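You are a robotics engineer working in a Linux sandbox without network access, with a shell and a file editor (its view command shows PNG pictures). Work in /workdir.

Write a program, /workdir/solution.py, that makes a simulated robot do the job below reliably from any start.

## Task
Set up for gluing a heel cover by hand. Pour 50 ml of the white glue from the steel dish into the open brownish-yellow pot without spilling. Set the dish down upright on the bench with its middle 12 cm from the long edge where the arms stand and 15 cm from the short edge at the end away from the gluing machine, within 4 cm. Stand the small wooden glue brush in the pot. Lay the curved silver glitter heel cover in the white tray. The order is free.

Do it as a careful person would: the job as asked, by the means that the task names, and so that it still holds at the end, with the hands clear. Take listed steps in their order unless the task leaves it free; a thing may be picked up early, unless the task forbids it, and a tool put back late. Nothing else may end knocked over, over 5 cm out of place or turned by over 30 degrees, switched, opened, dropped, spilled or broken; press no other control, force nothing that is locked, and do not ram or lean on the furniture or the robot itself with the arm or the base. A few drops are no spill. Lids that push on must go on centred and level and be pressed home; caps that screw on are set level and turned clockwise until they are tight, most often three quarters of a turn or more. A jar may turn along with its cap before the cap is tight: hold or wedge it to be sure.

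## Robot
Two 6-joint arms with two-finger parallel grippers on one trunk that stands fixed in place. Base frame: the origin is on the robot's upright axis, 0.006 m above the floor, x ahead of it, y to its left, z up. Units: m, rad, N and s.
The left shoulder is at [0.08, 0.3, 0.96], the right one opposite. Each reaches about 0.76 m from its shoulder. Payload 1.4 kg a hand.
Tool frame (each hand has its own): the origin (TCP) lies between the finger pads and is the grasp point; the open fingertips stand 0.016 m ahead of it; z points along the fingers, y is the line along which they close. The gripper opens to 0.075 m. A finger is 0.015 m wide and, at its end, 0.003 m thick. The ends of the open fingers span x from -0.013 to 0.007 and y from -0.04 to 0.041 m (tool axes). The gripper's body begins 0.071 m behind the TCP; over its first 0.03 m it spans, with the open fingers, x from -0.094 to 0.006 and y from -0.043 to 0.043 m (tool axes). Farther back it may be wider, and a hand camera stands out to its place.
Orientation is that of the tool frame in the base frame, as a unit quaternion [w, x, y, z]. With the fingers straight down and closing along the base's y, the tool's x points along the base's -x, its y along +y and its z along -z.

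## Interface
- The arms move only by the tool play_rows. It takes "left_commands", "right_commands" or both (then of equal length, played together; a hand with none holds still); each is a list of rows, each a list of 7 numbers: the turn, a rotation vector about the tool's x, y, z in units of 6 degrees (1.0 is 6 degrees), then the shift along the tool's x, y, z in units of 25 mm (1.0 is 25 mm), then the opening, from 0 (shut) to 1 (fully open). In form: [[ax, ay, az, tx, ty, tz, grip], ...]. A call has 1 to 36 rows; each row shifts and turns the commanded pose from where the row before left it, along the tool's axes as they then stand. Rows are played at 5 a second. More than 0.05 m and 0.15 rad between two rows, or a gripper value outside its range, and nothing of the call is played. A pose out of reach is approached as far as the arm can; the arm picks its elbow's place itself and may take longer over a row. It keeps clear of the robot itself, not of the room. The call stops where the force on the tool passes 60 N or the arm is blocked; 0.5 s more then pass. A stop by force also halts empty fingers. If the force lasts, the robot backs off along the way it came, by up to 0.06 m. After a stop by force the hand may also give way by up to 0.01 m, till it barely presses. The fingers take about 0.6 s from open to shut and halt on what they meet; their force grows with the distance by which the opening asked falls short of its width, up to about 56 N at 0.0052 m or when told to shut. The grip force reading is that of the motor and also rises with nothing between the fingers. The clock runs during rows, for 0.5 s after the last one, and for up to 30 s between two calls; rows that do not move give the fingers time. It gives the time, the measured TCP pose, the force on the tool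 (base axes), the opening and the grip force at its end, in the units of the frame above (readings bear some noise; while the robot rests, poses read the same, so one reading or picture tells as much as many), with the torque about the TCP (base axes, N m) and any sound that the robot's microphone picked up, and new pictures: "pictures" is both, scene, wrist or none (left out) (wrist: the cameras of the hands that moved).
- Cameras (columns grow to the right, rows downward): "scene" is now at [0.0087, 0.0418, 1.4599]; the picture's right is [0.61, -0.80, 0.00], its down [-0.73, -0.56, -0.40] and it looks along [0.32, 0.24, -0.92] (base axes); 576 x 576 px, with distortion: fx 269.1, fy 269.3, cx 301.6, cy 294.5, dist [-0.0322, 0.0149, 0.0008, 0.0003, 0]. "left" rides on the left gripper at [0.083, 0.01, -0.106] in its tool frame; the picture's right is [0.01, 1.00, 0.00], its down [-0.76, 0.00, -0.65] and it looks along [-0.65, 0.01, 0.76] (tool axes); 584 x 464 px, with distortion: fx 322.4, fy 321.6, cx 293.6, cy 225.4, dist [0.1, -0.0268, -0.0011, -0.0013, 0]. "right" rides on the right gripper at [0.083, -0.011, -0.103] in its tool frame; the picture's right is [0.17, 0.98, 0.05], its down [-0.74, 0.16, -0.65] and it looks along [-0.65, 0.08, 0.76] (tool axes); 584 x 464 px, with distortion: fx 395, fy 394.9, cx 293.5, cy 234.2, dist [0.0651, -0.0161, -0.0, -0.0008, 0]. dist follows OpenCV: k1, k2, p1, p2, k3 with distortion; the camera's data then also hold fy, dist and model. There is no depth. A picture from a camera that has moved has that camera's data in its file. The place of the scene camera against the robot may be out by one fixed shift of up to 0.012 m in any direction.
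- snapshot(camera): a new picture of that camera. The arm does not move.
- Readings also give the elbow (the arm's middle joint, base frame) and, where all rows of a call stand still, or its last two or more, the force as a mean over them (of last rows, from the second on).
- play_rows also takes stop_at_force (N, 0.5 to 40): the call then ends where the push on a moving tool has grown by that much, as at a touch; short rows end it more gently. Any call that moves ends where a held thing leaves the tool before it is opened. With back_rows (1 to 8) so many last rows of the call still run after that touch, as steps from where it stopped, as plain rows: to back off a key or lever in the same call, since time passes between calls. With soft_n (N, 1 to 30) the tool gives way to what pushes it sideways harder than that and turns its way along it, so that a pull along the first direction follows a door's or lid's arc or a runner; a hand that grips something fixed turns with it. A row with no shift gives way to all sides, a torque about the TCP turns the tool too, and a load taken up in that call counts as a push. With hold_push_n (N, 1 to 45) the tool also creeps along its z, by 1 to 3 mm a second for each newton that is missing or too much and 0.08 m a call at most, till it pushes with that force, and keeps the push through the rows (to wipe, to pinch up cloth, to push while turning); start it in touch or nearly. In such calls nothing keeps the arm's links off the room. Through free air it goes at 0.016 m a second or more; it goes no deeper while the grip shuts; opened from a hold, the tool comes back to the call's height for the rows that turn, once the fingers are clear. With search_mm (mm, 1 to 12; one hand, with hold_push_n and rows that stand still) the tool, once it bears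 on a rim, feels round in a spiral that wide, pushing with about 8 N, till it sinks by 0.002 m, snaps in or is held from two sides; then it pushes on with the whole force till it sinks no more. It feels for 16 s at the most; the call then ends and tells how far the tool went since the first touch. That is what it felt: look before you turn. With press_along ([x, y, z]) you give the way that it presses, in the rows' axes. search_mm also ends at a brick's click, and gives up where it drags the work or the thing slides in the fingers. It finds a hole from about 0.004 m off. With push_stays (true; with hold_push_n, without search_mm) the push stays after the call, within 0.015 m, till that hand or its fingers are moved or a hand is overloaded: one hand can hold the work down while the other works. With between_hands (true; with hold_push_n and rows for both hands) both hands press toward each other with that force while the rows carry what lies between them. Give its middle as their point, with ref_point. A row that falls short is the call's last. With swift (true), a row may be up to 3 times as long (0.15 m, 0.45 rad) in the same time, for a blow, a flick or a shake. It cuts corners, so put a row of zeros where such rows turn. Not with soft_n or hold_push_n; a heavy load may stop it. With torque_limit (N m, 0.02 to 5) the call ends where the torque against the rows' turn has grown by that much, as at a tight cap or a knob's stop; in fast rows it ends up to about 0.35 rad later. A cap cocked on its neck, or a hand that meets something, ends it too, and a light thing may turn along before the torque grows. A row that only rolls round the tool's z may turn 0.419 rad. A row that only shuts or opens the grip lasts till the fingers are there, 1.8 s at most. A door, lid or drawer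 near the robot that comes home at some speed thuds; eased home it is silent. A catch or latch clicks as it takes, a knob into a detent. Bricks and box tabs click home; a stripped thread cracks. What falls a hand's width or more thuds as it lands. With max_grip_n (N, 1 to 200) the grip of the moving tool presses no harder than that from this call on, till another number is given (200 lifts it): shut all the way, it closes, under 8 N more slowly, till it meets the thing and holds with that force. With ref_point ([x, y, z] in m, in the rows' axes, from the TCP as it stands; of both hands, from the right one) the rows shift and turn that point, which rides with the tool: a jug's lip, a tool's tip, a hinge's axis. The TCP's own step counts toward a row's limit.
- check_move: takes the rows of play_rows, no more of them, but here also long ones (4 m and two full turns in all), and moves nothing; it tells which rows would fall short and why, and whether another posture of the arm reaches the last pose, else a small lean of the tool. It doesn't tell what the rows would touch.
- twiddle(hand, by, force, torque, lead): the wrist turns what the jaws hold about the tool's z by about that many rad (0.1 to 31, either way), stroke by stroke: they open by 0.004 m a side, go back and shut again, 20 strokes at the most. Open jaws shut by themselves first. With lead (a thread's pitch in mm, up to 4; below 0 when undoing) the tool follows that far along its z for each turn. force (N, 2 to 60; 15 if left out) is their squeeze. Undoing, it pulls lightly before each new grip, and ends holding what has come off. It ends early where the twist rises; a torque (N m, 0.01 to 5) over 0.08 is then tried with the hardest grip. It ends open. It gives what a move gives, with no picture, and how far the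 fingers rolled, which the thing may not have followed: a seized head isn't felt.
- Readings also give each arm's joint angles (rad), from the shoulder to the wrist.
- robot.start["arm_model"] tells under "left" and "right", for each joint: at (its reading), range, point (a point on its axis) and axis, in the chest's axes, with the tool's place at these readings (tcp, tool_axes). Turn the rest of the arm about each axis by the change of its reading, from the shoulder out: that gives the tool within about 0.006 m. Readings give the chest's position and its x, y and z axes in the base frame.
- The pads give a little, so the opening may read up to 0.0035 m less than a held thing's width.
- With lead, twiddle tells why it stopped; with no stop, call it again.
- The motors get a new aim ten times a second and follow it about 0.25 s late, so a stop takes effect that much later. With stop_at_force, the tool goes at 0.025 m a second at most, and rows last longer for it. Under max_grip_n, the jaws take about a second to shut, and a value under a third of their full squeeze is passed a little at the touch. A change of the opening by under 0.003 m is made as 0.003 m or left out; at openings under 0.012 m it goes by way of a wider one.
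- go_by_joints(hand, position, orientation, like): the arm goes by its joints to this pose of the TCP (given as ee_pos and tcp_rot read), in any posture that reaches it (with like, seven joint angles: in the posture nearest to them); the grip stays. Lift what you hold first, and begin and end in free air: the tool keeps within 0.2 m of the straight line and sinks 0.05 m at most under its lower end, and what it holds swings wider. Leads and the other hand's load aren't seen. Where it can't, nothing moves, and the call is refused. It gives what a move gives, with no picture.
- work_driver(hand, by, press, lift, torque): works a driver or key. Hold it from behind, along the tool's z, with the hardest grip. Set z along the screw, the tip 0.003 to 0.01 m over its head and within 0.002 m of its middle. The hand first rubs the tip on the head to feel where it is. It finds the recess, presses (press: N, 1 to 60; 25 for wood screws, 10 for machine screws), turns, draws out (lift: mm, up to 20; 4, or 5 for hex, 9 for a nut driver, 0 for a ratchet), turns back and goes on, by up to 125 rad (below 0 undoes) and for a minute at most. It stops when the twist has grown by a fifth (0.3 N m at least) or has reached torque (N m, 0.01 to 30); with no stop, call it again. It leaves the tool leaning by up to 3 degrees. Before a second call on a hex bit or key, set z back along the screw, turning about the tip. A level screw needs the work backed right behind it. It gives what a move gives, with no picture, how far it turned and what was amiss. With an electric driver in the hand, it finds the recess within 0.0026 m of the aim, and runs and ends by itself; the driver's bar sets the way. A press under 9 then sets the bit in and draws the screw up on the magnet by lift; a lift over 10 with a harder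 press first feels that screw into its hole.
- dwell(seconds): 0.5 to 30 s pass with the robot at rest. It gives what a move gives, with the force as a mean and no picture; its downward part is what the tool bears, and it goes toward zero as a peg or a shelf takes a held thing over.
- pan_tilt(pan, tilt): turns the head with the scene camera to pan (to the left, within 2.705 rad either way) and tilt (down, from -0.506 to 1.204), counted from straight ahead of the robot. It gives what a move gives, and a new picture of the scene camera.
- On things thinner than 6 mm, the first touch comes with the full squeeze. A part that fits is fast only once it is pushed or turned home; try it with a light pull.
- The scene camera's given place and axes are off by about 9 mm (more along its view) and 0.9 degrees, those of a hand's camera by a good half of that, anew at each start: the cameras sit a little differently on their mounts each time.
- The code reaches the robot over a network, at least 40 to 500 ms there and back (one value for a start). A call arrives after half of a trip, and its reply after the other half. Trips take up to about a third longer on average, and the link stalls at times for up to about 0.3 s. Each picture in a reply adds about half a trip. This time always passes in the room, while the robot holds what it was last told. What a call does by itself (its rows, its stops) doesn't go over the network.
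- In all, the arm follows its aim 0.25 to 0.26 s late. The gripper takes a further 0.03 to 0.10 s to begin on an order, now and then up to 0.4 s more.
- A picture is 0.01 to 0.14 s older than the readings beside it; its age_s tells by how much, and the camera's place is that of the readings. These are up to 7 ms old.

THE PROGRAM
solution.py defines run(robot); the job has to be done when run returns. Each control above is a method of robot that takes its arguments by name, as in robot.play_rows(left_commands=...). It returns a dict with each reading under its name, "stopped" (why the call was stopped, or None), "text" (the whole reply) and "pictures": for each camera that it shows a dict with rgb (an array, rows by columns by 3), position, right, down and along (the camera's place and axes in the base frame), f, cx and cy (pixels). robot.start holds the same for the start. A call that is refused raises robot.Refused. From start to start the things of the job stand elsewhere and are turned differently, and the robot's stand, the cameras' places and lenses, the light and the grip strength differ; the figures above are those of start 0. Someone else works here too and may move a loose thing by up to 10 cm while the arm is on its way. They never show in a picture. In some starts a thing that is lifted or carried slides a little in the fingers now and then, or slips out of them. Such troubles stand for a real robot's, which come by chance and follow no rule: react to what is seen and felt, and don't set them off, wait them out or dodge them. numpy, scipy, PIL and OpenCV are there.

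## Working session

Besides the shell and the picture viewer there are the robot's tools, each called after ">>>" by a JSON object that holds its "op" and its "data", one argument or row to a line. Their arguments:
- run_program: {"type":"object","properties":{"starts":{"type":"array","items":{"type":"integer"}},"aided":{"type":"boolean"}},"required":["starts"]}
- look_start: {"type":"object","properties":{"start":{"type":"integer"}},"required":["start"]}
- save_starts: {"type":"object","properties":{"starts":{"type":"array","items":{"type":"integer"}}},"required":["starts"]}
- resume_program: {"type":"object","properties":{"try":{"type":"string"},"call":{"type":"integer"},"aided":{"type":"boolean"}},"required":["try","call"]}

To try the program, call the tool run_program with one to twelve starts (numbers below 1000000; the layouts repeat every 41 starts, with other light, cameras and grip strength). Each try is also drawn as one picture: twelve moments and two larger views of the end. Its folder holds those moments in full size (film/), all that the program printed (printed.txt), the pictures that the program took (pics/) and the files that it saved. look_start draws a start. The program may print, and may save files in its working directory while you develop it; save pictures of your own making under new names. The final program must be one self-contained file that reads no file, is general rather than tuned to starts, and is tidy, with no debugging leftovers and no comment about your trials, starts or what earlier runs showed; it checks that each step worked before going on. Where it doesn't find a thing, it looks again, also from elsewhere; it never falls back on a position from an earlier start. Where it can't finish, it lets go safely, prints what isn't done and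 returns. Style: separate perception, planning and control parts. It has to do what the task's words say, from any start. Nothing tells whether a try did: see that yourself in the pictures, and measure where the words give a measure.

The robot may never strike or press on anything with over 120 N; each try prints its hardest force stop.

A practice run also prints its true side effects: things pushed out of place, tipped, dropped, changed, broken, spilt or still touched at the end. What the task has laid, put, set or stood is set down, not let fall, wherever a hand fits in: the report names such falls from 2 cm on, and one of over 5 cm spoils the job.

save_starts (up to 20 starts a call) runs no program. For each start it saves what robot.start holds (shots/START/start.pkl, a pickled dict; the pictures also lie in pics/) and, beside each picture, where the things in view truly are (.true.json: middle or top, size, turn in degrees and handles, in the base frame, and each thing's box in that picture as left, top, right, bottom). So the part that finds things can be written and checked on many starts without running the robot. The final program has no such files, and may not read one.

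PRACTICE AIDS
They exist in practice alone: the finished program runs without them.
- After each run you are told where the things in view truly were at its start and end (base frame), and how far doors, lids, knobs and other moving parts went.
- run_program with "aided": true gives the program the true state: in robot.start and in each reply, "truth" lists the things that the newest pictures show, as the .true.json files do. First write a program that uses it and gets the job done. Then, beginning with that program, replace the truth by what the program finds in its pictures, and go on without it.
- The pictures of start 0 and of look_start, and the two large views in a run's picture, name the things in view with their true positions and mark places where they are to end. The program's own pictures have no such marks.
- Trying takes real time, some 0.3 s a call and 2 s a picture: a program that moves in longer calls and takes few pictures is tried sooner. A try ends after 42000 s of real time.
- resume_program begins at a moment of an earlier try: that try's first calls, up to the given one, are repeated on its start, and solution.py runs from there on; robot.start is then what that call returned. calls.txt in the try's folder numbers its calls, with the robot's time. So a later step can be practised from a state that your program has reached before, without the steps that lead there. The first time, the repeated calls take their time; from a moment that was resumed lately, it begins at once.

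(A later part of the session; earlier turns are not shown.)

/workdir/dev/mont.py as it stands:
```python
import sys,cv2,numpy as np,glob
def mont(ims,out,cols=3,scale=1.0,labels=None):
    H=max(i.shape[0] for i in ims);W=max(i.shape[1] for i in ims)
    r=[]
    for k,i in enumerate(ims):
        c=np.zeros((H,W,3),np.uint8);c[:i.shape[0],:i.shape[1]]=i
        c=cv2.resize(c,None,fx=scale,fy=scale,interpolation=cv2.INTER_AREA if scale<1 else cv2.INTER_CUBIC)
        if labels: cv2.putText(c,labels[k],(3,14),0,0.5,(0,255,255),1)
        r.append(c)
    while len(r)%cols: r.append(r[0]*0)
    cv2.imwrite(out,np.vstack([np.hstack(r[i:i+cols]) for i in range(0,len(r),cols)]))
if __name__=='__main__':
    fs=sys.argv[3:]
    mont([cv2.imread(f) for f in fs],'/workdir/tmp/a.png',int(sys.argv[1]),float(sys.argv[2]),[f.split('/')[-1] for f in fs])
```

>>> {"op": "run_program", "data": {
  "starts": [10005,10131,10257,10384,10511,10638,10764,10891,11018,11144,11270,11396],
  "aided": false
}}

```text
start 10005: the program ran to its end; ended at 373 s after 235 calls; force stops 0; side effects: none; picture: runs/050_start10005/film.png
truly, at the start (base frame, m): steel glue dish middle [0.553, -0.242, 0.747], turned 141.0 degrees; yellow glue pot middle [0.503, -0.096, 0.769], turned 34.0 degrees; bench back strip top [0.274, 0.111, 0.727], turned 132.0 degrees; glue brush middle [0.429, -0.171, 0.732], turned -91.0 degrees; long glitter heel cover middle [0.373, -0.012, 0.728], its own corners [[0.406, 0.009, 0.728], [0.383, 0.06, 0.728], [0.321, -0.063, 0.728], [0.376, -0.051, 0.728]], 100% lying open; white work tray middle [0.274, 0.119, 0.742], turned 146.0 degrees; small shoe heel middle [0.467, 0.137, 0.736], turned -51.0 degrees; rubber stamp middle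 [0.42, 0.255, 0.767], turned 95.0 degrees; glued block of batch cards middle [0.328, 0.312, 0.732], turned 134.0 degrees; batch card middle [0.327, 0.318, 0.736], turned 141.0 degrees; large shoe heel middle [0.529, 0.062, 0.735], turned 135.0 degrees; large shoe heel middle [0.498, 0.242, 0.739], turned -3.0 degrees; medium shoe heel middle [0.577, 0.102, 0.738], turned -73.0 degrees; medium shoe heel middle [0.581, 0.03, 0.734], turned 154.0 degrees
truly, at the end (base frame, m): steel glue dish middle [0.635, -0.306, 0.747], turned 149.0 degrees; yellow glue pot middle [0.503, -0.096, 0.769], turned 34.0 degrees; bench back strip top [0.274, 0.111, 0.727], turned 132.0 degrees; glue brush middle [0.51, -0.093, 0.788], turned -6.0 degrees; long glitter heel cover middle [0.272, 0.118, 0.737], its own corners [[0.279, 0.09, 0.733], [0.33, 0.112, 0.732], [0.235, 0.165, 0.732], [0.245, 0.11, 0.732]], 97% lying open; white work tray middle [0.274, 0.119, 0.742], turned 146.0 degrees; tally sheet middle [0.417, 0.417, 0.74], its own corners [[0.525, 0.422, 0.74], [0.448, 0.521, 0.74], [0.309, 0.411, 0.74], [0.386, 0.313, 0.739]], 100% lying open; yellow pull ring middle [0.341, 0.477, 0.73], turned 140.0 degrees; batch card middle [0.327, 0.318, 0.736], turned 141.0 degrees; tally book middle [0.43, 0.426, 0.734], turned 128.0 degrees; glued block of batch cards middle [0.328, 0.312, 0.732], turned 134.0 degrees; glue pot lid middle [0.344, 0.545, 0.732], turned 132.0 degrees; rubber stamp middle [0.42, 0.255, 0.767], turned 95.0 degrees; wooden mallet middle [0.263, 0.597, 0.78], turned -167.0 degrees; tangle of rubber bands middle [0.216, 0.596, 0.746], turned 147.0 degrees; large shoe heel middle [0.498, 0.242, 0.739], turned -3.0 degrees
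Done: laying the heel cover in the tray.
Done: pouring 50 ml of glue into the pot without spilling.
Done: setting the dish down by the bench's corner.
Done: standing the brush in the pot.

start 10131: the program ran to its end; ended at 401 s after 217 calls; force stops 0; side effects: none; picture: runs/050_start10131/film.png
truly, at the start (base frame, m): steel glue dish middle [0.618, -0.305, 0.799], turned -5.0 degrees; yellow glue pot middle [0.52, -0.183, 0.821], turned -47.0 degrees; bench back strip top [0.286, 0.058, 0.778], turned 129.0 degrees; glue brush middle [0.443, -0.224, 0.783], turned -73.0 degrees; long glitter heel cover middle [0.382, -0.076, 0.778], its own corners [[0.418, -0.057, 0.778], [0.397, -0.002, 0.778], [0.325, -0.126, 0.778], [0.382, -0.117, 0.778]], 100% lying open; white work tray middle [0.284, 0.058, 0.793], turned 110.0 degrees; batch card middle [0.355, 0.27, 0.787], turned 138.0 degrees; glued block of batch cards middle [0.355, 0.264, 0.783], turned 131.0 degrees; tally sheet middle [0.455, 0.367, 0.791], its own corners [[0.568, 0.366, 0.791], [0.493, 0.474, 0.791], [0.341, 0.369, 0.791], [0.416, 0.261, 0.791]], 100% lying open; tally book middle [0.468, 0.376, 0.785], turned 125.0 degrees; rubber stamp middle [0.42, 0.173, 0.819], turned 162.0 degrees; yellow pull ring middle [0.379, 0.435, 0.78], turned 137.0 degrees; glue pot lid middle [0.386, 0.506, 0.782], turned 129.0 degrees; large shoe heel middle [0.561, 0.148, 0.79], turned 13.0 degrees; large shoe heel middle [0.646, 0.334, 0.804], turned 105.0 degrees; medium shoe heel middle [0.621, 0.403, 0.789], turned 49.0 degrees
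truly, at the end (base frame, m): steel glue dish middle [0.642, -0.399, 0.799], turned 1.0 degrees; yellow glue pot middle [0.52, -0.183, 0.821], turned -47.0 degrees; bench back strip top [0.286, 0.058, 0.778], turned 129.0 degrees; glue brush middle [0.443, -0.224, 0.783], turned -73.0 degrees; long glitter heel cover middle [0.282, 0.061, 0.785], its own corners [[0.294, 0.09, 0.783], [0.241, 0.115, 0.782], [0.281, -0.006, 0.782], [0.31, 0.045, 0.782]], 100% lying open; white work tray middle [0.284, 0.058, 0.793], turned 110.0 degrees; yellow pull ring middle [0.379, 0.435, 0.78], turned 137.0 degrees; glue pot lid middle [0.386, 0.506, 0.782], turned 129.0 degrees; tally sheet middle [0.455, 0.367, 0.791], its own corners [[0.568, 0.366, 0.791], [0.493, 0.474, 0.791], [0.341, 0.369, 0.791], [0.416, 0.261, 0.791]], 100% lying open; wooden mallet middle [0.306, 0.564, 0.832], turned -170.0 degrees; tally book middle [0.468, 0.376, 0.785], turned 125.0 degrees; batch card middle [0.355, 0.27, 0.787], turned 138.0 degrees; glued block of batch cards middle [0.355, 0.264, 0.783], turned 131.0 degrees; tangle of rubber bands middle [0.257, 0.567, 0.798], turned 144.0 degrees; tangle of rubber bands middle [0.294, 0.616, 0.798], turned 144.0 degrees; bundle of maroon heel covers middle [0.412, 0.612, 0.781], turned 133.0 degrees
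Done: laying the heel cover in the tray.
Done: pouring 50 ml of glue into the pot without spilling.
Done: setting the dish down by the bench's corner.
Not done: standing the brush in the pot: the brush is not where it was.

start 10257: the program ran to its end; ended at 306 s after 202 calls; force stops 0; side effects: none; picture: runs/050_start10257/film.png
truly, at the start (base frame, m): steel glue dish middle [0.612, -0.222, 0.795], turned -31.0 degrees; yellow glue pot middle [0.565, -0.107, 0.818], turned 131.0 degrees; bench back strip top [0.321, 0.062, 0.774], turned 131.0 degrees; glue brush middle [0.462, -0.156, 0.779], turned 18.0 degrees; long glitter heel cover middle [0.422, -0.068, 0.775], its own corners [[0.457, -0.047, 0.775], [0.434, 0.006, 0.775], [0.367, -0.121, 0.775], [0.425, -0.109, 0.775]], 100% lying open; white work tray middle [0.236, 0.118, 0.79], turned -79.0 degrees; batch card middle [0.38, 0.277, 0.784], turned 140.0 degrees; glued block of batch cards middle [0.38, 0.271, 0.78], turned 133.0 degrees; tally sheet middle [0.476, 0.379, 0.788], its own corners [[0.589, 0.383, 0.788], [0.51, 0.487, 0.788], [0.362, 0.375, 0.788], [0.442, 0.271, 0.788]], 100% lying open; tally book middle [0.489, 0.389, 0.782], turned 127.0 degrees; rubber stamp middle [0.475, 0.177, 0.816], turned 127.0 degrees; yellow pull ring middle [0.397, 0.444, 0.777], turned 139.0 degrees; large shoe heel middle [0.575, 0.204, 0.787], turned 53.0 degrees; glue pot lid middle [0.401, 0.515, 0.779], turned 131.0 degrees; large shoe heel middle [0.669, 0.354, 0.801], turned 108.0 degrees; small shoe heel middle [0.56, 0.058, 0.784], turned -23.0 degrees
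truly, at the end (base frame, m): steel glue dish middle [0.694, -0.381, 0.795], turned -30.0 degrees; yellow glue pot middle [0.563, -0.106, 0.818], turned 130.0 degrees; bench back strip top [0.321, 0.062, 0.774], turned 131.0 degrees; glue brush middle [0.568, -0.127, 0.836], turned 78.0 degrees; long glitter heel cover middle [0.233, 0.117, 0.784], its own corners [[0.218, 0.091, 0.78], [0.271, 0.066, 0.779], [0.241, 0.181, 0.779], [0.207, 0.132, 0.779]], 93% lying open; white work tray middle [0.236, 0.118, 0.79], turned -79.0 degrees; yellow pull ring middle [0.397, 0.444, 0.777], turned 139.0 degrees; wooden mallet middle [0.318, 0.57, 0.829], turned -168.0 degrees; glue pot lid middle [0.401, 0.515, 0.779], turned 131.0 degrees; tally sheet middle [0.476, 0.379, 0.788], its own corners [[0.589, 0.383, 0.788], [0.51, 0.487, 0.788], [0.362, 0.375, 0.788], [0.442, 0.271, 0.788]], 100% lying open; batch card middle [0.38, 0.277, 0.784], turned 140.0 degrees; tangle of rubber bands middle [0.269, 0.57, 0.794], turned 146.0 degrees; glued block of batch cards middle [0.38, 0.271, 0.78], turned 133.0 degrees; tally book middle [0.489, 0.389, 0.782], turned 127.0 degrees; bundle of maroon heel covers middle [0.422, 0.622, 0.778], turned 136.0 degrees; rubber stamp middle [0.475, 0.177, 0.816], turned 127.0 degrees
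Done: laying the heel cover in the tray.
Done: pouring 50 ml of glue into the pot without spilling.
Done: setting the dish down by the bench's corner.
Done: standing the brush in the pot.

start 10384: the program ran to its end; ended at 331 s after 205 calls; force stops 0; side effects: none; picture: runs/050_start10384/film.png
truly, at the start (base frame, m): steel glue dish middle [0.6, -0.25, 0.786], turned -91.0 degrees; yellow glue pot middle [0.557, -0.078, 0.808], turned 148.0 degrees; bench back strip top [0.32, 0.104, 0.765], turned 136.0 degrees; glue brush middle [0.397, -0.121, 0.77], turned 145.0 degrees; long glitter heel cover middle [0.431, -0.015, 0.766], its own corners [[0.464, 0.009, 0.766], [0.436, 0.06, 0.766], [0.382, -0.071, 0.766], [0.437, -0.055, 0.766]], 100% lying open; white work tray middle [0.285, 0.058, 0.781], turned -178.0 degrees; batch card middle [0.358, 0.322, 0.774], turned 145.0 degrees; glued block of batch cards middle [0.36, 0.315, 0.77], turned 138.0 degrees; rubber stamp middle [0.472, 0.231, 0.806], turned 118.0 degrees; tally sheet middle [0.444, 0.43, 0.778], its own corners [[0.555, 0.444, 0.778], [0.468, 0.54, 0.778], [0.333, 0.417, 0.778], [0.42, 0.321, 0.778]], 100% lying open; tally book middle [0.456, 0.441, 0.772], turned 132.0 degrees; large shoe heel middle [0.546, 0.274, 0.778], turned 40.0 degrees; yellow pull ring middle [0.352, 0.486, 0.768], turned 133.0 degrees; medium shoe heel middle [0.594, 0.203, 0.776], turned -148.0 degrees; small shoe heel middle [0.562, 0.129, 0.775], turned -6.0 degrees; large shoe heel middle [0.636, 0.423, 0.792], turned 113.0 degrees
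truly, at the end (base frame, m): steel glue dish middle [0.722, -0.29, 0.786], turned -79.0 degrees; yellow glue pot middle [0.557, -0.078, 0.808], turned 148.0 degrees; bench back strip top [0.32, 0.104, 0.765], turned 136.0 degrees; glue brush middle [0.567, -0.078, 0.828], turned 158.0 degrees; long glitter heel cover middle [0.273, 0.061, 0.774], its own corners [[0.252, 0.082, 0.77], [0.211, 0.041, 0.77], [0.334, 0.041, 0.77], [0.293, 0.082, 0.77]], 99% lying open; white work tray middle [0.283, 0.057, 0.781], turned -178.0 degrees; batch card middle [0.358, 0.322, 0.774], turned 145.0 degrees; yellow pull ring middle [0.352, 0.486, 0.768], turned 133.0 degrees; glued block of batch cards middle [0.36, 0.315, 0.77], turned 138.0 degrees; tally sheet middle [0.444, 0.43, 0.778], its own corners [[0.555, 0.444, 0.778], [0.468, 0.54, 0.778], [0.333, 0.417, 0.778], [0.42, 0.321, 0.778]], 100% lying open; tally book middle [0.456, 0.441, 0.772], turned 132.0 degrees; glue pot lid middle [0.359, 0.557, 0.77], turned 136.0 degrees; wooden mallet middle [0.272, 0.604, 0.82], turned -162.0 degrees; rubber stamp middle [0.472, 0.231, 0.806], turned 118.0 degrees; tangle of rubber bands middle [0.223, 0.6, 0.785], turned 151.0 degrees; tangle of rubber bands middle [0.253, 0.654, 0.785], turned 151.0 degrees
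Done: laying the heel cover in the tray.
Done: pouring 50 ml of glue into the pot without spilling.
Done: setting the dish down by the bench's corner.
Done: standing the brush in the pot.

start 10511: the program ran to its end; ended at 369 s after 259 calls; force stops 0; side effects: none; picture: runs/050_start10511/film.png
truly, at the start (base frame, m): steel glue dish middle [0.632, -0.167, 0.746], turned 156.0 degrees; yellow glue pot middle [0.533, -0.055, 0.768], turned 35.0 degrees; bench back strip top [0.326, 0.088, 0.727], turned 140.0 degrees; glue brush middle [0.499, -0.2, 0.731], turned 133.0 degrees; long glitter heel cover middle [0.44, -0.019, 0.727], its own corners [[0.47, 0.006, 0.727], [0.44, 0.052, 0.727], [0.396, -0.076, 0.727], [0.448, -0.057, 0.727]], 100% lying open; white work tray middle [0.269, 0.138, 0.741], turned 7.0 degrees; rubber stamp middle [0.449, 0.189, 0.766], turned 135.0 degrees; glued block of batch cards middle [0.352, 0.292, 0.731], turned 142.0 degrees; batch card middle [0.35, 0.298, 0.735], turned 149.0 degrees; small shoe heel middle [0.546, 0.115, 0.736], turned -10.0 degrees; large shoe heel middle [0.583, 0.075, 0.734], turned 143.0 degrees
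truly, at the end (base frame, m): steel glue dish middle [0.721, -0.272, 0.747], turned 150.0 degrees; yellow glue pot middle [0.533, -0.055, 0.768], turned 35.0 degrees; bench back strip top [0.326, 0.088, 0.727], turned 140.0 degrees; glue brush middle [0.549, -0.061, 0.783], turned 132.0 degrees; long glitter heel cover middle [0.282, 0.139, 0.735], its own corners [[0.253, 0.149, 0.731], [0.249, 0.094, 0.731], [0.338, 0.131, 0.731], [0.297, 0.168, 0.731]], 100% lying open; white work tray middle [0.269, 0.138, 0.741], turned 7.0 degrees; yellow pull ring middle [0.342, 0.456, 0.729], turned 148.0 degrees; tally sheet middle [0.425, 0.407, 0.739], its own corners [[0.531, 0.427, 0.739], [0.441, 0.513, 0.739], [0.32, 0.387, 0.739], [0.409, 0.301, 0.739]], 100% lying open; tally book middle [0.436, 0.418, 0.734], turned 136.0 degrees; glue pot lid middle [0.336, 0.523, 0.731], turned 140.0 degrees; batch card middle [0.35, 0.298, 0.735], turned 149.0 degrees; glued block of batch cards middle [0.352, 0.292, 0.731], turned 142.0 degrees; wooden mallet middle [0.25, 0.563, 0.779], turned -159.0 degrees; tangle of rubber bands middle [0.204, 0.556, 0.746], turned 155.0 degrees; tangle of rubber bands middle [0.229, 0.609, 0.746], turned 155.0 degrees; bundle of maroon heel covers middle [0.34, 0.626, 0.73], turned 145.0 degrees
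Done: laying the heel cover in the tray.
Done: pouring 50 ml of glue into the pot without spilling.
Done: setting the dish down by the bench's corner.
Done: standing the brush in the pot.

start 10638: the program ran to its end; ended at 614 s after 368 calls; force stops 0; side effects: none; picture: runs/050_start10638/film.png
truly, at the start (base frame, m): steel glue dish middle [0.66, -0.312, 0.754], turned 121.0 degrees; yellow glue pot middle [0.55, -0.134, 0.776], turned 46.0 degrees; bench back strip top [0.348, 0.014, 0.734], turned 130.0 degrees; glue brush middle [0.522, -0.272, 0.739], turned 68.0 degrees; long glitter heel cover middle [0.442, -0.112, 0.735], its own corners [[0.476, -0.093, 0.735], [0.455, -0.041, 0.735], [0.389, -0.161, 0.735], [0.444, -0.151, 0.735]], 100% lying open; white work tray middle [0.336, 0.035, 0.749], turned 161.0 degrees; wooden mallet middle [0.357, 0.499, 0.787], turned -169.0 degrees; batch card middle [0.41, 0.218, 0.743], turned 139.0 degrees; glued block of batch cards middle [0.41, 0.212, 0.739], turned 132.0 degrees; yellow pull ring middle [0.43, 0.377, 0.737], turned 138.0 degrees; tangle of rubber bands middle [0.31, 0.5, 0.753], turned 145.0 degrees; tally sheet middle [0.503, 0.313, 0.748], its own corners [[0.611, 0.314, 0.747], [0.538, 0.416, 0.747], [0.395, 0.312, 0.747], [0.468, 0.211, 0.747]], 100% lying open; glue pot lid middle [0.435, 0.444, 0.739], turned 130.0 degrees; tally book middle [0.516, 0.322, 0.741], turned 126.0 degrees; rubber stamp middle [0.468, 0.124, 0.774], turned 125.0 degrees; tangle of rubber bands middle [0.344, 0.548, 0.753], turned 145.0 degrees
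truly, at the end (base frame, m): steel glue dish middle [0.712, -0.394, 0.754], turned 132.0 degrees; yellow glue pot middle [0.551, -0.135, 0.776], turned 46.0 degrees; bench back strip top [0.348, 0.014, 0.734], turned 130.0 degrees; glue brush middle [0.539, -0.121, 0.792], turned -54.0 degrees; long glitter heel cover middle [0.323, 0.038, 0.743], its own corners [[0.297, 0.055, 0.739], [0.263, 0.011, 0.743], [0.38, 0.017, 0.739], [0.348, 0.062, 0.74]], 100% lying open; white work tray middle [0.336, 0.035, 0.749], turned 161.0 degrees; wooden mallet middle [0.357, 0.499, 0.787], turned -169.0 degrees; tangle of rubber bands middle [0.31, 0.5, 0.753], turned 145.0 degrees; glue pot lid middle [0.435, 0.444, 0.739], turned 130.0 degrees; tangle of rubber bands middle [0.344, 0.548, 0.753], turned 145.0 degrees; yellow pull ring middle [0.43, 0.377, 0.737], turned 138.0 degrees; tangle of rubber bands middle [0.243, 0.548, 0.753], turned 145.0 degrees; rubber band tin middle [0.259, 0.572, 0.753], turned 145.0 degrees; tangle of rubber bands middle [0.276, 0.596, 0.753], turned 145.0 degrees; bundle of maroon heel covers middle [0.457, 0.546, 0.737], turned 135.0 degrees; tally sheet middle [0.503, 0.313, 0.748], its own corners [[0.611, 0.314, 0.747], [0.538, 0.416, 0.747], [0.395, 0.312, 0.747], [0.468, 0.211, 0.747]], 100% lying open
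Done: laying the heel cover in the tray.
Done: pouring 50 ml of glue into the pot without spilling.
Done: setting the dish down by the bench's corner.
Done: standing the brush in the pot.

start 10764: the program ran to its end; ended at 356 s after 227 calls; force stops 0; side effects: none; picture: runs/050_start10764/film.png
truly, at the start (base frame, m): steel glue dish middle [0.402, -0.297, 0.77], turned 95.0 degrees; yellow glue pot middle [0.378, -0.191, 0.792], turned -81.0 degrees; bench back strip top [0.313, 0.136, 0.75], turned 95.0 degrees; glue brush middle [0.274, -0.315, 0.754], turned 36.0 degrees; long glitter heel cover middle [0.318, -0.024, 0.75], its own corners [[0.358, -0.028, 0.75], [0.37, 0.028, 0.75], [0.245, -0.033, 0.75], [0.296, -0.057, 0.75]], 100% lying open; white work tray middle [0.292, 0.231, 0.765], turned -147.0 degrees; batch card middle [0.484, 0.272, 0.759], turned 104.0 degrees; glued block of batch cards middle [0.48, 0.267, 0.755], turned 97.0 degrees; medium shoe heel middle [0.5, -0.324, 0.761], turned 52.0 degrees; small shoe heel middle [0.549, -0.248, 0.759], turned -103.0 degrees; small shoe heel middle [0.515, -0.177, 0.759], turned -105.0 degrees; rubber stamp middle [0.483, 0.113, 0.79], turned 91.0 degrees; medium shoe heel middle [0.512, -0.12, 0.76], turned 116.0 degrees; tally sheet middle [0.617, 0.297, 0.763], its own corners [[0.709, 0.234, 0.762], [0.706, 0.362, 0.762], [0.526, 0.359, 0.762], [0.529, 0.231, 0.762]], 100% lying open; green scrap tray middle [0.573, -0.436, 0.769], turned 82.0 degrees; tally book middle [0.634, 0.296, 0.757], turned 91.0 degrees
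truly, at the end (base frame, m): steel glue dish middle [0.356, -0.41, 0.77], turned 160.0 degrees; yellow glue pot middle [0.377, -0.193, 0.792], turned -80.0 degrees; bench back strip top [0.313, 0.136, 0.75], turned 95.0 degrees; glue brush middle [0.379, -0.199, 0.802], turned 133.0 degrees; long glitter heel cover middle [0.292, 0.223, 0.758], its own corners [[0.321, 0.209, 0.754], [0.341, 0.262, 0.754], [0.231, 0.235, 0.756], [0.274, 0.197, 0.754]], 99% lying open; white work tray middle [0.292, 0.231, 0.765], turned -147.0 degrees; wooden mallet middle [0.604, 0.537, 0.803], turned 156.0 degrees; batch card middle [0.484, 0.272, 0.759], turned 104.0 degrees; glued block of batch cards middle [0.48, 0.267, 0.755], turned 97.0 degrees; tangle of rubber bands middle [0.565, 0.566, 0.769], turned 110.0 degrees; yellow pull ring middle [0.593, 0.393, 0.752], turned 103.0 degrees; tally sheet middle [0.617, 0.297, 0.763], its own corners [[0.709, 0.234, 0.762], [0.706, 0.362, 0.762], [0.526, 0.359, 0.762], [0.529, 0.231, 0.762]], 100% lying open; glue pot lid middle [0.637, 0.446, 0.754], turned 95.0 degrees; rubber stamp middle [0.483, 0.113, 0.79], turned 91.0 degrees; tally book middle [0.634, 0.296, 0.757], turned 91.0 degrees; medium shoe heel middle [0.5, -0.324, 0.761], turned 52.0 degrees
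Done: laying the heel cover in the tray.
Done: pouring 50 ml of glue into the pot without spilling.
Done: setting the dish down by the bench's corner.
Done: standing the brush in the pot.

start 10891: the program ran to its end; ended at 401 s after 259 calls; force stops 0; side effects: none; picture: runs/050_start10891/film.png
truly, at the start (base frame, m): steel glue dish middle [0.66, -0.123, 0.776], turned 136.0 degrees; yellow glue pot middle [0.531, -0.036, 0.799], turned -5.0 degrees; bench back strip top [0.3, 0.149, 0.755], turned 136.0 degrees; glue brush middle [0.556, -0.202, 0.76], turned -176.0 degrees; long glitter heel cover middle [0.412, 0.029, 0.756], its own corners [[0.445, 0.053, 0.756], [0.417, 0.104, 0.756], [0.362, -0.027, 0.756], [0.418, -0.011, 0.756]], 100% lying open; white work tray middle [0.236, 0.244, 0.771], turned -123.0 degrees; rubber stamp middle [0.424, 0.249, 0.797], turned 136.0 degrees; batch card middle [0.339, 0.368, 0.765], turned 145.0 degrees; glued block of batch cards middle [0.34, 0.361, 0.761], turned 138.0 degrees; large shoe heel middle [0.509, 0.322, 0.768], turned 83.0 degrees; tally sheet middle [0.425, 0.476, 0.769], its own corners [[0.537, 0.49, 0.768], [0.449, 0.586, 0.768], [0.313, 0.463, 0.769], [0.401, 0.366, 0.768]], 100% lying open; tally book middle [0.437, 0.487, 0.763], turned 132.0 degrees; small shoe heel middle [0.529, 0.169, 0.765], turned -17.0 degrees; medium shoe heel middle [0.625, 0.263, 0.767], turned -144.0 degrees; large shoe heel middle [0.568, 0.118, 0.763], turned 139.0 degrees; large shoe heel middle [0.618, 0.469, 0.782], turned 113.0 degrees
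truly, at the end (base frame, m): steel glue dish middle [0.706, -0.248, 0.776], turned 100.0 degrees; yellow glue pot middle [0.493, -0.065, 0.799], turned -5.0 degrees; bench back strip top [0.3, 0.149, 0.755], turned 136.0 degrees; glue brush middle [0.497, -0.061, 0.818], turned -24.0 degrees; long glitter heel cover middle [0.233, 0.235, 0.765], its own corners [[0.198, 0.232, 0.761], [0.222, 0.179, 0.76], [0.292, 0.253, 0.764], [0.236, 0.268, 0.76]], 100% lying open; white work tray middle [0.236, 0.244, 0.771], turned -123.0 degrees; batch card middle [0.339, 0.368, 0.765], turned 145.0 degrees; glued block of batch cards middle [0.34, 0.361, 0.761], turned 138.0 degrees; tally sheet middle [0.425, 0.476, 0.769], its own corners [[0.537, 0.49, 0.768], [0.449, 0.586, 0.768], [0.313, 0.463, 0.769], [0.401, 0.366, 0.768]], 100% lying open; tally book middle [0.437, 0.487, 0.763], turned 132.0 degrees; yellow pull ring middle [0.342, 0.533, 0.758], turned 144.0 degrees; rubber stamp middle [0.424, 0.249, 0.797], turned 136.0 degrees; glue pot lid middle [0.339, 0.604, 0.76], turned 136.0 degrees; large shoe heel middle [0.509, 0.322, 0.768], turned 83.0 degrees; wooden mallet middle [0.252, 0.651, 0.81], turned -162.0 degrees; tangle of rubber bands middle [0.204, 0.647, 0.775], turned 151.0 degrees
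Done: laying the heel cover in the tray.
Done: pouring 50 ml of glue into the pot without spilling.
Done: setting the dish down by the bench's corner.
Done: standing the brush in the pot.

start 11018: the program ran to its end; ended at 407 s after 275 calls; force stops 0; side effects: none; picture: runs/050_start11018/film.png
truly, at the start (base frame, m): steel glue dish middle [0.577, -0.248, 0.778], turned -45.0 degrees; yellow glue pot middle [0.507, -0.035, 0.8], turned 95.0 degrees; bench back strip top [0.239, 0.107, 0.758], turned 141.0 degrees; glue brush middle [0.539, -0.127, 0.762], turned -133.0 degrees; long glitter heel cover middle [0.357, -0.002, 0.758], its own corners [[0.387, 0.024, 0.758], [0.357, 0.072, 0.758], [0.312, -0.061, 0.758], [0.366, -0.041, 0.758]], 100% lying open; white work tray middle [0.244, 0.09, 0.772], turned -106.0 degrees; rubber stamp middle [0.359, 0.258, 0.798], turned 128.0 degrees; large shoe heel middle [0.504, 0.241, 0.77], turned 91.0 degrees; small shoe heel middle [0.441, 0.173, 0.767], turned 19.0 degrees; batch card middle [0.261, 0.324, 0.767], turned 150.0 degrees; glued block of batch cards middle [0.263, 0.317, 0.763], turned 143.0 degrees; tally sheet middle [0.337, 0.436, 0.771], its own corners [[0.445, 0.458, 0.771], [0.352, 0.546, 0.771], [0.229, 0.415, 0.771], [0.322, 0.327, 0.77]], 100% lying open; tally book middle [0.349, 0.447, 0.765], turned 137.0 degrees; large shoe heel middle [0.527, 0.443, 0.783], turned 117.0 degrees; medium shoe heel middle [0.599, 0.226, 0.768], turned -131.0 degrees; medium shoe heel middle [0.593, 0.388, 0.768], turned -85.0 degrees
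truly, at the end (base frame, m): steel glue dish middle [0.665, -0.244, 0.778], turned -24.0 degrees; yellow glue pot middle [0.508, -0.034, 0.8], turned 95.0 degrees; bench back strip top [0.239, 0.107, 0.758], turned 141.0 degrees; glue brush middle [0.509, -0.04, 0.81], turned 115.0 degrees; long glitter heel cover middle [0.237, 0.081, 0.766], its own corners [[0.21, 0.065, 0.763], [0.242, 0.018, 0.762], [0.277, 0.13, 0.762], [0.224, 0.108, 0.762]], 100% lying open; white work tray middle [0.244, 0.09, 0.772], turned -106.0 degrees; tally sheet middle [0.337, 0.436, 0.771], its own corners [[0.445, 0.458, 0.771], [0.352, 0.546, 0.771], [0.229, 0.415, 0.771], [0.322, 0.327, 0.77]], 100% lying open; tally book middle [0.349, 0.447, 0.765], turned 137.0 degrees; batch card middle [0.261, 0.324, 0.767], turned 150.0 degrees; yellow pull ring middle [0.252, 0.486, 0.76], turned 149.0 degrees; rubber stamp middle [0.359, 0.258, 0.798], turned 128.0 degrees; glued block of batch cards middle [0.263, 0.317, 0.763], turned 143.0 degrees; glue pot lid middle [0.244, 0.555, 0.762], turned 141.0 degrees; large shoe heel middle [0.527, 0.443, 0.783], turned 117.0 degrees; medium shoe heel middle [0.489, 0.504, 0.768], turned 61.0 degrees; medium shoe heel middle [0.527, 0.53, 0.78], turned 125.0 degrees
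Done: laying the heel cover in the tray.
Done: pouring 50 ml of glue into the pot without spilling.
Done: setting the dish down by the bench's corner.
Done: standing the brush in the pot.

start 11144: the program ran to its end; ended at 400 s after 239 calls; force stops 0; side effects: none; picture: runs/050_start11144/film.png
truly, at the start (base frame, m): steel glue dish middle [0.572, -0.275, 0.767], turned -146.0 degrees; yellow glue pot middle [0.497, -0.056, 0.789], turned -164.0 degrees; bench back strip top [0.299, 0.123, 0.746], turned 130.0 degrees; glue brush middle [0.472, -0.214, 0.751], turned -155.0 degrees; long glitter heel cover middle [0.394, -0.006, 0.747], its own corners [[0.429, 0.013, 0.747], [0.407, 0.066, 0.747], [0.339, -0.056, 0.747], [0.395, -0.046, 0.747]], 100% lying open; white work tray middle [0.289, 0.172, 0.761], turned 37.0 degrees; batch card middle [0.362, 0.332, 0.755], turned 139.0 degrees; glued block of batch cards middle [0.362, 0.325, 0.751], turned 132.0 degrees; rubber stamp middle [0.435, 0.208, 0.787], turned 126.0 degrees; tally sheet middle [0.457, 0.428, 0.759], its own corners [[0.568, 0.429, 0.759], [0.493, 0.532, 0.759], [0.347, 0.427, 0.759], [0.422, 0.323, 0.759]], 100% lying open; large shoe heel middle [0.535, 0.238, 0.759], turned 26.0 degrees; tally book middle [0.471, 0.437, 0.754], turned 126.0 degrees; yellow pull ring middle [0.383, 0.493, 0.749], turned 138.0 degrees; small shoe heel middle [0.561, 0.128, 0.756], turned -71.0 degrees; large shoe heel middle [0.645, 0.399, 0.772], turned 106.0 degrees; glue pot lid middle [0.389, 0.562, 0.751], turned 130.0 degrees
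truly, at the end (base frame, m): steel glue dish middle [0.648, -0.313, 0.767], turned -90.0 degrees; yellow glue pot middle [0.5, -0.056, 0.789], turned -164.0 degrees; bench back strip top [0.299, 0.123, 0.746], turned 130.0 degrees; glue brush middle [0.5, -0.048, 0.808], turned 15.0 degrees; long glitter heel cover middle [0.272, 0.172, 0.756], its own corners [[0.246, 0.181, 0.754], [0.233, 0.126, 0.751], [0.333, 0.184, 0.751], [0.278, 0.199, 0.751]], 93% lying open; white work tray middle [0.289, 0.172, 0.761], turned 37.0 degrees; batch card middle [0.362, 0.332, 0.755], turned 139.0 degrees; glued block of batch cards middle [0.362, 0.325, 0.751], turned 132.0 degrees; yellow pull ring middle [0.383, 0.493, 0.749], turned 138.0 degrees; tally sheet middle [0.457, 0.428, 0.759], its own corners [[0.568, 0.429, 0.759], [0.493, 0.532, 0.759], [0.347, 0.427, 0.759], [0.422, 0.323, 0.759]], 100% lying open; tally book middle [0.471, 0.437, 0.754], turned 126.0 degrees; glue pot lid middle [0.389, 0.562, 0.751], turned 130.0 degrees; wooden mallet middle [0.309, 0.618, 0.8], turned -169.0 degrees; rubber stamp middle [0.435, 0.208, 0.787], turned 126.0 degrees; tangle of rubber bands middle [0.261, 0.619, 0.766], turned 145.0 degrees; tangle of rubber bands middle [0.296, 0.668, 0.766], turned 145.0 degrees
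Done: laying the heel cover in the tray.
Done: pouring 50 ml of glue into the pot without spilling.
Done: setting the dish down by the bench's corner.
Done: standing the brush in the pot.

start 11270: the program ran to its end; ended at 390 s after 260 calls; force stops 0; side effects: none; picture: runs/050_start11270/film.png
truly, at the start (base frame, m): steel glue dish middle [0.565, -0.4, 0.783], turned 94.0 degrees; yellow glue pot middle [0.514, -0.149, 0.806], turned -74.0 degrees; bench back strip top [0.316, 0.042, 0.763], turned 128.0 degrees; glue brush middle [0.439, -0.209, 0.767], turned 129.0 degrees; long glitter heel cover middle [0.409, -0.092, 0.763], its own corners [[0.445, -0.073, 0.763], [0.425, -0.019, 0.763], [0.352, -0.141, 0.763], [0.41, -0.133, 0.763]], 100% lying open; white work tray middle [0.307, 0.113, 0.778], turned 139.0 degrees; batch card middle [0.385, 0.253, 0.772], turned 137.0 degrees; glued block of batch cards middle [0.386, 0.246, 0.768], turned 130.0 degrees; tally sheet middle [0.486, 0.348, 0.776], its own corners [[0.598, 0.346, 0.775], [0.525, 0.454, 0.775], [0.373, 0.351, 0.775], [0.447, 0.243, 0.775]], 100% lying open; tally book middle [0.5, 0.357, 0.77], turned 124.0 degrees; yellow pull ring middle [0.412, 0.417, 0.765], turned 136.0 degrees; rubber stamp middle [0.486, 0.169, 0.804], turned 125.0 degrees; glue pot lid middle [0.419, 0.487, 0.767], turned 128.0 degrees; large shoe heel middle [0.582, 0.168, 0.775], turned 91.0 degrees; medium shoe heel middle [0.634, 0.422, 0.774], turned 55.0 degrees; wooden mallet middle [0.34, 0.546, 0.817], turned -171.0 degrees
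truly, at the end (base frame, m): steel glue dish middle [0.662, -0.409, 0.783], turned 115.0 degrees; yellow glue pot middle [0.515, -0.148, 0.806], turned -74.0 degrees; bench back strip top [0.316, 0.042, 0.763], turned 128.0 degrees; glue brush middle [0.53, -0.16, 0.823], turned 132.0 degrees; long glitter heel cover middle [0.303, 0.126, 0.772], its own corners [[0.3, 0.155, 0.767], [0.243, 0.146, 0.767], [0.335, 0.071, 0.767], [0.333, 0.129, 0.767]], 95% lying open; white work tray middle [0.307, 0.113, 0.778], turned 139.0 degrees; wooden mallet middle [0.34, 0.546, 0.817], turned -171.0 degrees; yellow pull ring middle [0.412, 0.417, 0.765], turned 136.0 degrees; tangle of rubber bands middle [0.291, 0.549, 0.782], turned 143.0 degrees; glue pot lid middle [0.419, 0.487, 0.767], turned 128.0 degrees; tally sheet middle [0.486, 0.348, 0.776], its own corners [[0.598, 0.346, 0.775], [0.525, 0.454, 0.775], [0.373, 0.351, 0.775], [0.447, 0.243, 0.775]], 100% lying open; batch card middle [0.385, 0.253, 0.772], turned 137.0 degrees; tangle of rubber bands middle [0.328, 0.598, 0.782], turned 143.0 degrees; tally book middle [0.5, 0.357, 0.77], turned 124.0 degrees; glued block of batch cards middle [0.386, 0.246, 0.768], turned 130.0 degrees; tangle of rubber bands middle [0.223, 0.6, 0.782], turned 143.0 degrees
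Done: laying the heel cover in the tray.
Done: pouring 50 ml of glue into the pot without spilling.
Done: setting the dish down by the bench's corner.
Done: standing the brush in the pot.

start 11396: the program ran to its end; ended at 385 s after 200 calls; force stops 0; side effects: none; picture: runs/050_start11396/film.png
truly, at the start (base frame, m): steel glue dish middle [0.594, -0.185, 0.743], turned -141.0 degrees; yellow glue pot middle [0.446, -0.122, 0.765], turned 115.0 degrees; bench back strip top [0.29, 0.084, 0.723], turned 132.0 degrees; glue brush middle [0.428, -0.229, 0.728], turned -48.0 degrees; long glitter heel cover middle [0.388, -0.039, 0.724], its own corners [[0.421, -0.018, 0.724], [0.398, 0.033, 0.724], [0.336, -0.089, 0.724], [0.391, -0.077, 0.724]], 100% lying open; white work tray middle [0.306, 0.117, 0.738], turned 132.0 degrees; batch card middle [0.344, 0.29, 0.732], turned 141.0 degrees; glued block of batch cards middle [0.344, 0.284, 0.728], turned 134.0 degrees; rubber stamp middle [0.43, 0.207, 0.763], turned 146.0 degrees; tally sheet middle [0.434, 0.388, 0.736], its own corners [[0.542, 0.392, 0.735], [0.465, 0.491, 0.736], [0.326, 0.383, 0.736], [0.403, 0.284, 0.735]], 100% lying open; yellow pull ring middle [0.359, 0.448, 0.726], turned 140.0 degrees; tally book middle [0.447, 0.397, 0.73], turned 128.0 degrees; wooden mallet middle [0.282, 0.568, 0.775], turned -167.0 degrees; glue pot lid middle [0.362, 0.516, 0.728], turned 132.0 degrees; tangle of rubber bands middle [0.235, 0.567, 0.742], turned 147.0 degrees; large shoe heel middle [0.539, 0.158, 0.735], turned 86.0 degrees
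truly, at the end (base frame, m): steel glue dish middle [0.647, -0.325, 0.743], turned -105.0 degrees; yellow glue pot middle [0.516, -0.054, 0.765], turned 114.0 degrees; bench back strip top [0.29, 0.084, 0.723], turned 132.0 degrees; glue brush middle [0.519, -0.059, 0.774], turned 144.0 degrees; long glitter heel cover middle [0.305, 0.137, 0.732], its own corners [[0.302, 0.168, 0.728], [0.25, 0.15, 0.728], [0.326, 0.082, 0.729], [0.337, 0.136, 0.728]], 99% lying open; white work tray middle [0.306, 0.117, 0.738], turned 132.0 degrees; yellow pull ring middle [0.359, 0.448, 0.726], turned 140.0 degrees; tally sheet middle [0.434, 0.388, 0.736], its own corners [[0.542, 0.392, 0.735], [0.465, 0.491, 0.736], [0.326, 0.383, 0.736], [0.403, 0.284, 0.735]], 100% lying open; glue pot lid middle [0.362, 0.516, 0.728], turned 132.0 degrees; wooden mallet middle [0.282, 0.568, 0.775], turned -167.0 degrees; tally book middle [0.447, 0.397, 0.73], turned 128.0 degrees; batch card middle [0.344, 0.29, 0.732], turned 141.0 degrees; glued block of batch cards middle [0.344, 0.284, 0.728], turned 134.0 degrees; tangle of rubber bands middle [0.235, 0.567, 0.742], turned 147.0 degrees; tangle of rubber bands middle [0.268, 0.616, 0.742], turned 147.0 degrees; bundle of maroon heel covers middle [0.38, 0.618, 0.726], turned 137.0 degrees
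Done: laying the heel cover in the tray.
Done: pouring 50 ml of glue into the pot without spilling.
Done: setting the dish down by the bench's corner.
Done: standing the brush in the pot.
```

```bash
cd /workdir && cat runs/050_start10131/printed.txt && tail -30 runs/050_start10131/calls.txt | cut -c1-220 && ls runs/050_start10131/pics | tail -20; cat dev/t_end.py; cat dev/t_ml.py
```

```text
Done: laying the heel cover in the tray.
Done: pouring 50 ml of glue into the pot without spilling.
Done: setting the dish down by the bench's corner.
Not done: standing the brush in the pot: the brush is not where it was.
188 347.7 s snapshot
189 349.7 s play_rows
190 351.1 s play_rows
191 351.3 s snapshot
192 353.6 s play_rows
193 358.0 s play_rows
194 358.2 s snapshot
195 361.0 s play_rows
196 361.2 s snapshot
197 367.2 s play_rows
198 368.3 s play_rows
199 369.5 s play_rows
200 369.8 s snapshot
201 371.8 s play_rows
202 373.2 s play_rows
203 373.5 s snapshot
204 375.8 s play_rows
205 380.0 s play_rows
206 380.2 s snapshot
207 383.0 s play_rows
208 383.3 s snapshot
209 388.9 s play_rows
210 390.1 s play_rows
211 391.3 s play_rows
212 391.6 s snapshot
213 393.6 s play_rows
214 395.0 s play_rows
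215 395.2 s snapshot
216 397.5 s play_rows
217 400.7 s play_rows
223_right.json
223_right.png
226_right.json
226_right.png
229_right.json
229_right.png
231_right.json
231_right.png
236_right.json
236_right.png
239_right.json
239_right.png
242_right.json
242_right.png
244_right.json
244_right.png
249_right.json
249_right.png
252_right.json
252_right.png
from lib import *
for a in sys.argv[1:]:
    s,x,y=a.split(','); print(s, round(1000*apart(true_bench(int(s)).goal,np.array([float(x),float(y),0]))),end=' mm; ')
from lib import *
from multiprocessing import Pool
END={8531:(.778,-.295),8656:(.747,-.225),8783:(.666,-.254),8910:(.679,-.254),9037:(.715,-.308),9163:(.631,-.372),9290:(.662,-.365),9417:(.396,-.36),9541:(.662,-.254),9667:(.593,-.381),9795:(.77,-.267),9921:(.686,-.256)}
def one(s):
    b,P=true_places(s); d0=P[DISH]; d1=d0.but(centre=np.r_[END[s],d0.p[2]],level=.033); out={0:[],1:[]}
    F=sorted(glob.glob(f'/workdir/runs/046_start{s}/pics/*_right.png'))[1:]; cut=sorted(glob.glob(f'/workdir/runs/046_start{s}/pics/*_left.png'))[-1]
    for f in F:
        p=json.load(open(f[:-3]+'json')); after=int(f>cut); d=(d0,d1)[after]; e=np.array(p['position'])-d.p
        if not(.18<np.linalg.norm(e)<.3 and unit(e)[2]>.75): continue
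        p['rgb']=cv2.imread(f)[...,::-1].copy(); v=View(p); px=v.project(d.p[None])[0]
        if not(190<px[0]<400 and 60<px[1]<260): continue
        k=VesselFinder(v).find_filled(d,.04)
        if k and k.support>.75: out[after].append((f[-13:-10],round(float(k.content()),1)))
    return s,out[0],out[1],out[0] and out[1] and round(np.mean([x[1] for x in out[0]])-np.mean([x[1] for x in out[1]]),1)
with Pool(2) as p:
    for r in p.map(one,END): print(*r)
```

View /workdir/runs/050_start10131/film.png

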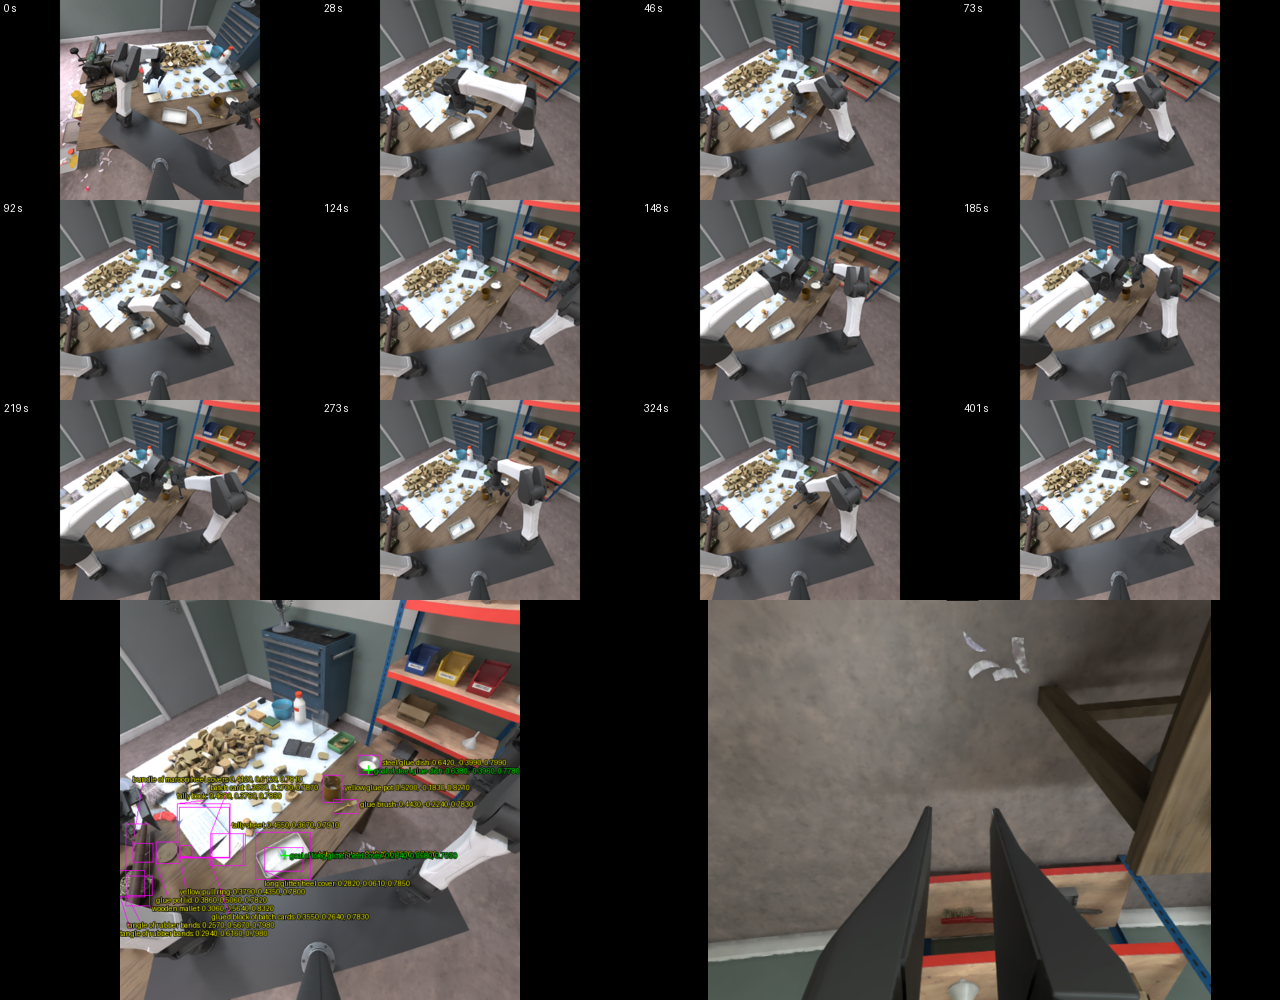

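```bash
cd /workdir && ls src && grep -n "brush" solution.py | head -120
```

```text
00_head.py
10_view.py
20_vessel.py
30_flat.py
40_kin.py
50_room.py
60_plans.py
70_arm.py
80_scene.py
90_job.py
5:down by the bench's corner and stands the brush in the pot.  The head camera
627:# Outlines run anticlockwise (mm).  The brush's head is toward +x, the cover's back toward +y.
632:BRUSH = Pattern("brush", mirrored(
1266:# The brush is taken near its handle's end, if it can be with the fingers slanted toward its head.
1275:def brush_load(in_hand, scale):
1279:def brush_hold(scale, flip, slant, from_end):
1280:    """The tool's pose in the frame of the brush."""
1287:    """The cost and tool pose for standing the held brush in the pot, or None."""
1319:def cost_at_brush(model, room, tool):
1320:    """What it costs to have the fingers round the lying brush; infinite if they can't be."""
1327:def plan_stopover(model, room, brush, holds):
1328:    """How to lay the brush where one of the holds, given with their costs, can be had, or None."""
1332:        grasp = brush @ Pose(np.zeros(3), turn_x(lean)) @ brush_hold(bench.scale, flip, slant, from_end)
1333:        grasps.append((cost_at_brush(model, room, grasp) + 2 * abs(lean) + 0.3 * abs(slant), grasp))
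1338:        if room.clearance(brush_load(laid.raised(0.026), bench.scale)) < 0.018:
1340:        onward = min(cost + cost_at_brush(model, room, laid @ hold) for cost, hold in holds)
1342:            cost += onward + apart(spot, brush.p) + REGRASP_COST
1344:                stopover = laid @ brush.inverse() @ grasp
1345:                best = cheapest([best, BrushPlan(cost + cost_at_brush(model, room, stopover), grasp, stopover)])
1349:def plan_brush(model, room, brush, pot):
1350:    """How to take the brush to the pot, or None.  The room is without the brush.
1354:    return plan_brush_with(model, room, brush, pot, 0.0) or plan_brush_with(model, room, brush, pot, math.pi)
1357:def plan_brush_with(model, room, brush, pot, flip):
1360:        hold = brush_hold(pot.scale, flip, slant, from_end)
1365:        grasp = brush @ Pose(np.zeros(3), turn_x(lean)) @ hold
1366:        options.append(BrushPlan(cost + 2 * abs(lean) + cost_at_brush(model, room, grasp), grasp, None))
1368:        options.append(plan_stopover(model, room, brush, ranked(holds)[:4]))
2286:    words = "standing the brush in the pot"
2297:            raise Trouble("the brush doesn't show in the pot")
2306:            plan = required(plan_brush(arm.model, work.room(arm, BRUSH), work.places[BRUSH], work.places[POT]),
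2307:                            "take the brush to the pot")
2312:        raise Trouble("no hold on the brush lets it be stood up")
2320:        along = work.places[BRUSH].R[:, 0]      # across it, the fingers centre the brush themselves
2326:            raise Trouble("the fingers missed the brush")
2328:        arm.load = brush_load(self.in_hand, work.bench.scale)
2340:        """Hold the brush upright over the pot, as seen from just beside; return the pose for letting go."""
2344:            release = required(plan_standing(arm.model, room, pot, self.in_hand), "stand the brush up")[1]
2354:        raise Trouble("the brush can't be brought over the pot")
2373:            raise Trouble("the brush has slipped out of the fingers")
```

```bash
cd /workdir/dev && export OMP_NUM_THREADS=1 && python t_end.py 10005,0.635,-0.306 10131,0.642,-0.399 10257,0.694,-0.381 10384,0.722,-0.29 10511,0.721,-0.272 10638,0.712,-0.394 10764,0.356,-0.41 10891,0.706,-0.248 11018,0.665,-0.244 11144,0.648,-0.313 11270,0.662,-0.409 11396,0.647,-0.325; echo; ls ../runs/050_start10131/pics/*.png | sed 's/.*\///' | tr '\n' ' '; python mont.py 4 0.6 $(ls ../runs/050_start10131/pics/*.png | tail -16)
```

```text
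10005 4 mm; 10131 5 mm; 10257 6 mm; 10384 13 mm; 10511 14 mm; 10638 26 mm; 10764 14 mm; 10891 12 mm; 11018 11 mm; 11144 2 mm; 11270 11 mm; 11396 2 mm; 
000_left.png 000_right.png 000_scene.png 003_scene.png 006_right.png 009_right.png 012_right.png 014_right.png 019_right.png 048_right.png 070_right.png 073_right.png 075_right.png 079_left.png 082_right.png 087_right.png 091_right.png 096_right.png 119_right.png 121_right.png 127_right.png 133_left.png 138_left.png 141_left.png 143_left.png 145_left.png 148_left.png 150_left.png 155_right.png 172_right.png 174_right.png 176_right.png 179_right.png 183_right.png 186_right.png 190_right.png 192_right.png 196_right.png 199_right.png 203_right.png 205_right.png 210_right.png 213_right.png 216_right.png 218_right.png 223_right.png 226_right.png 229_right.png 231_right.png 236_right.png 239_right.png 242_right.png 244_right.png 249_right.png 252_right.png 
```

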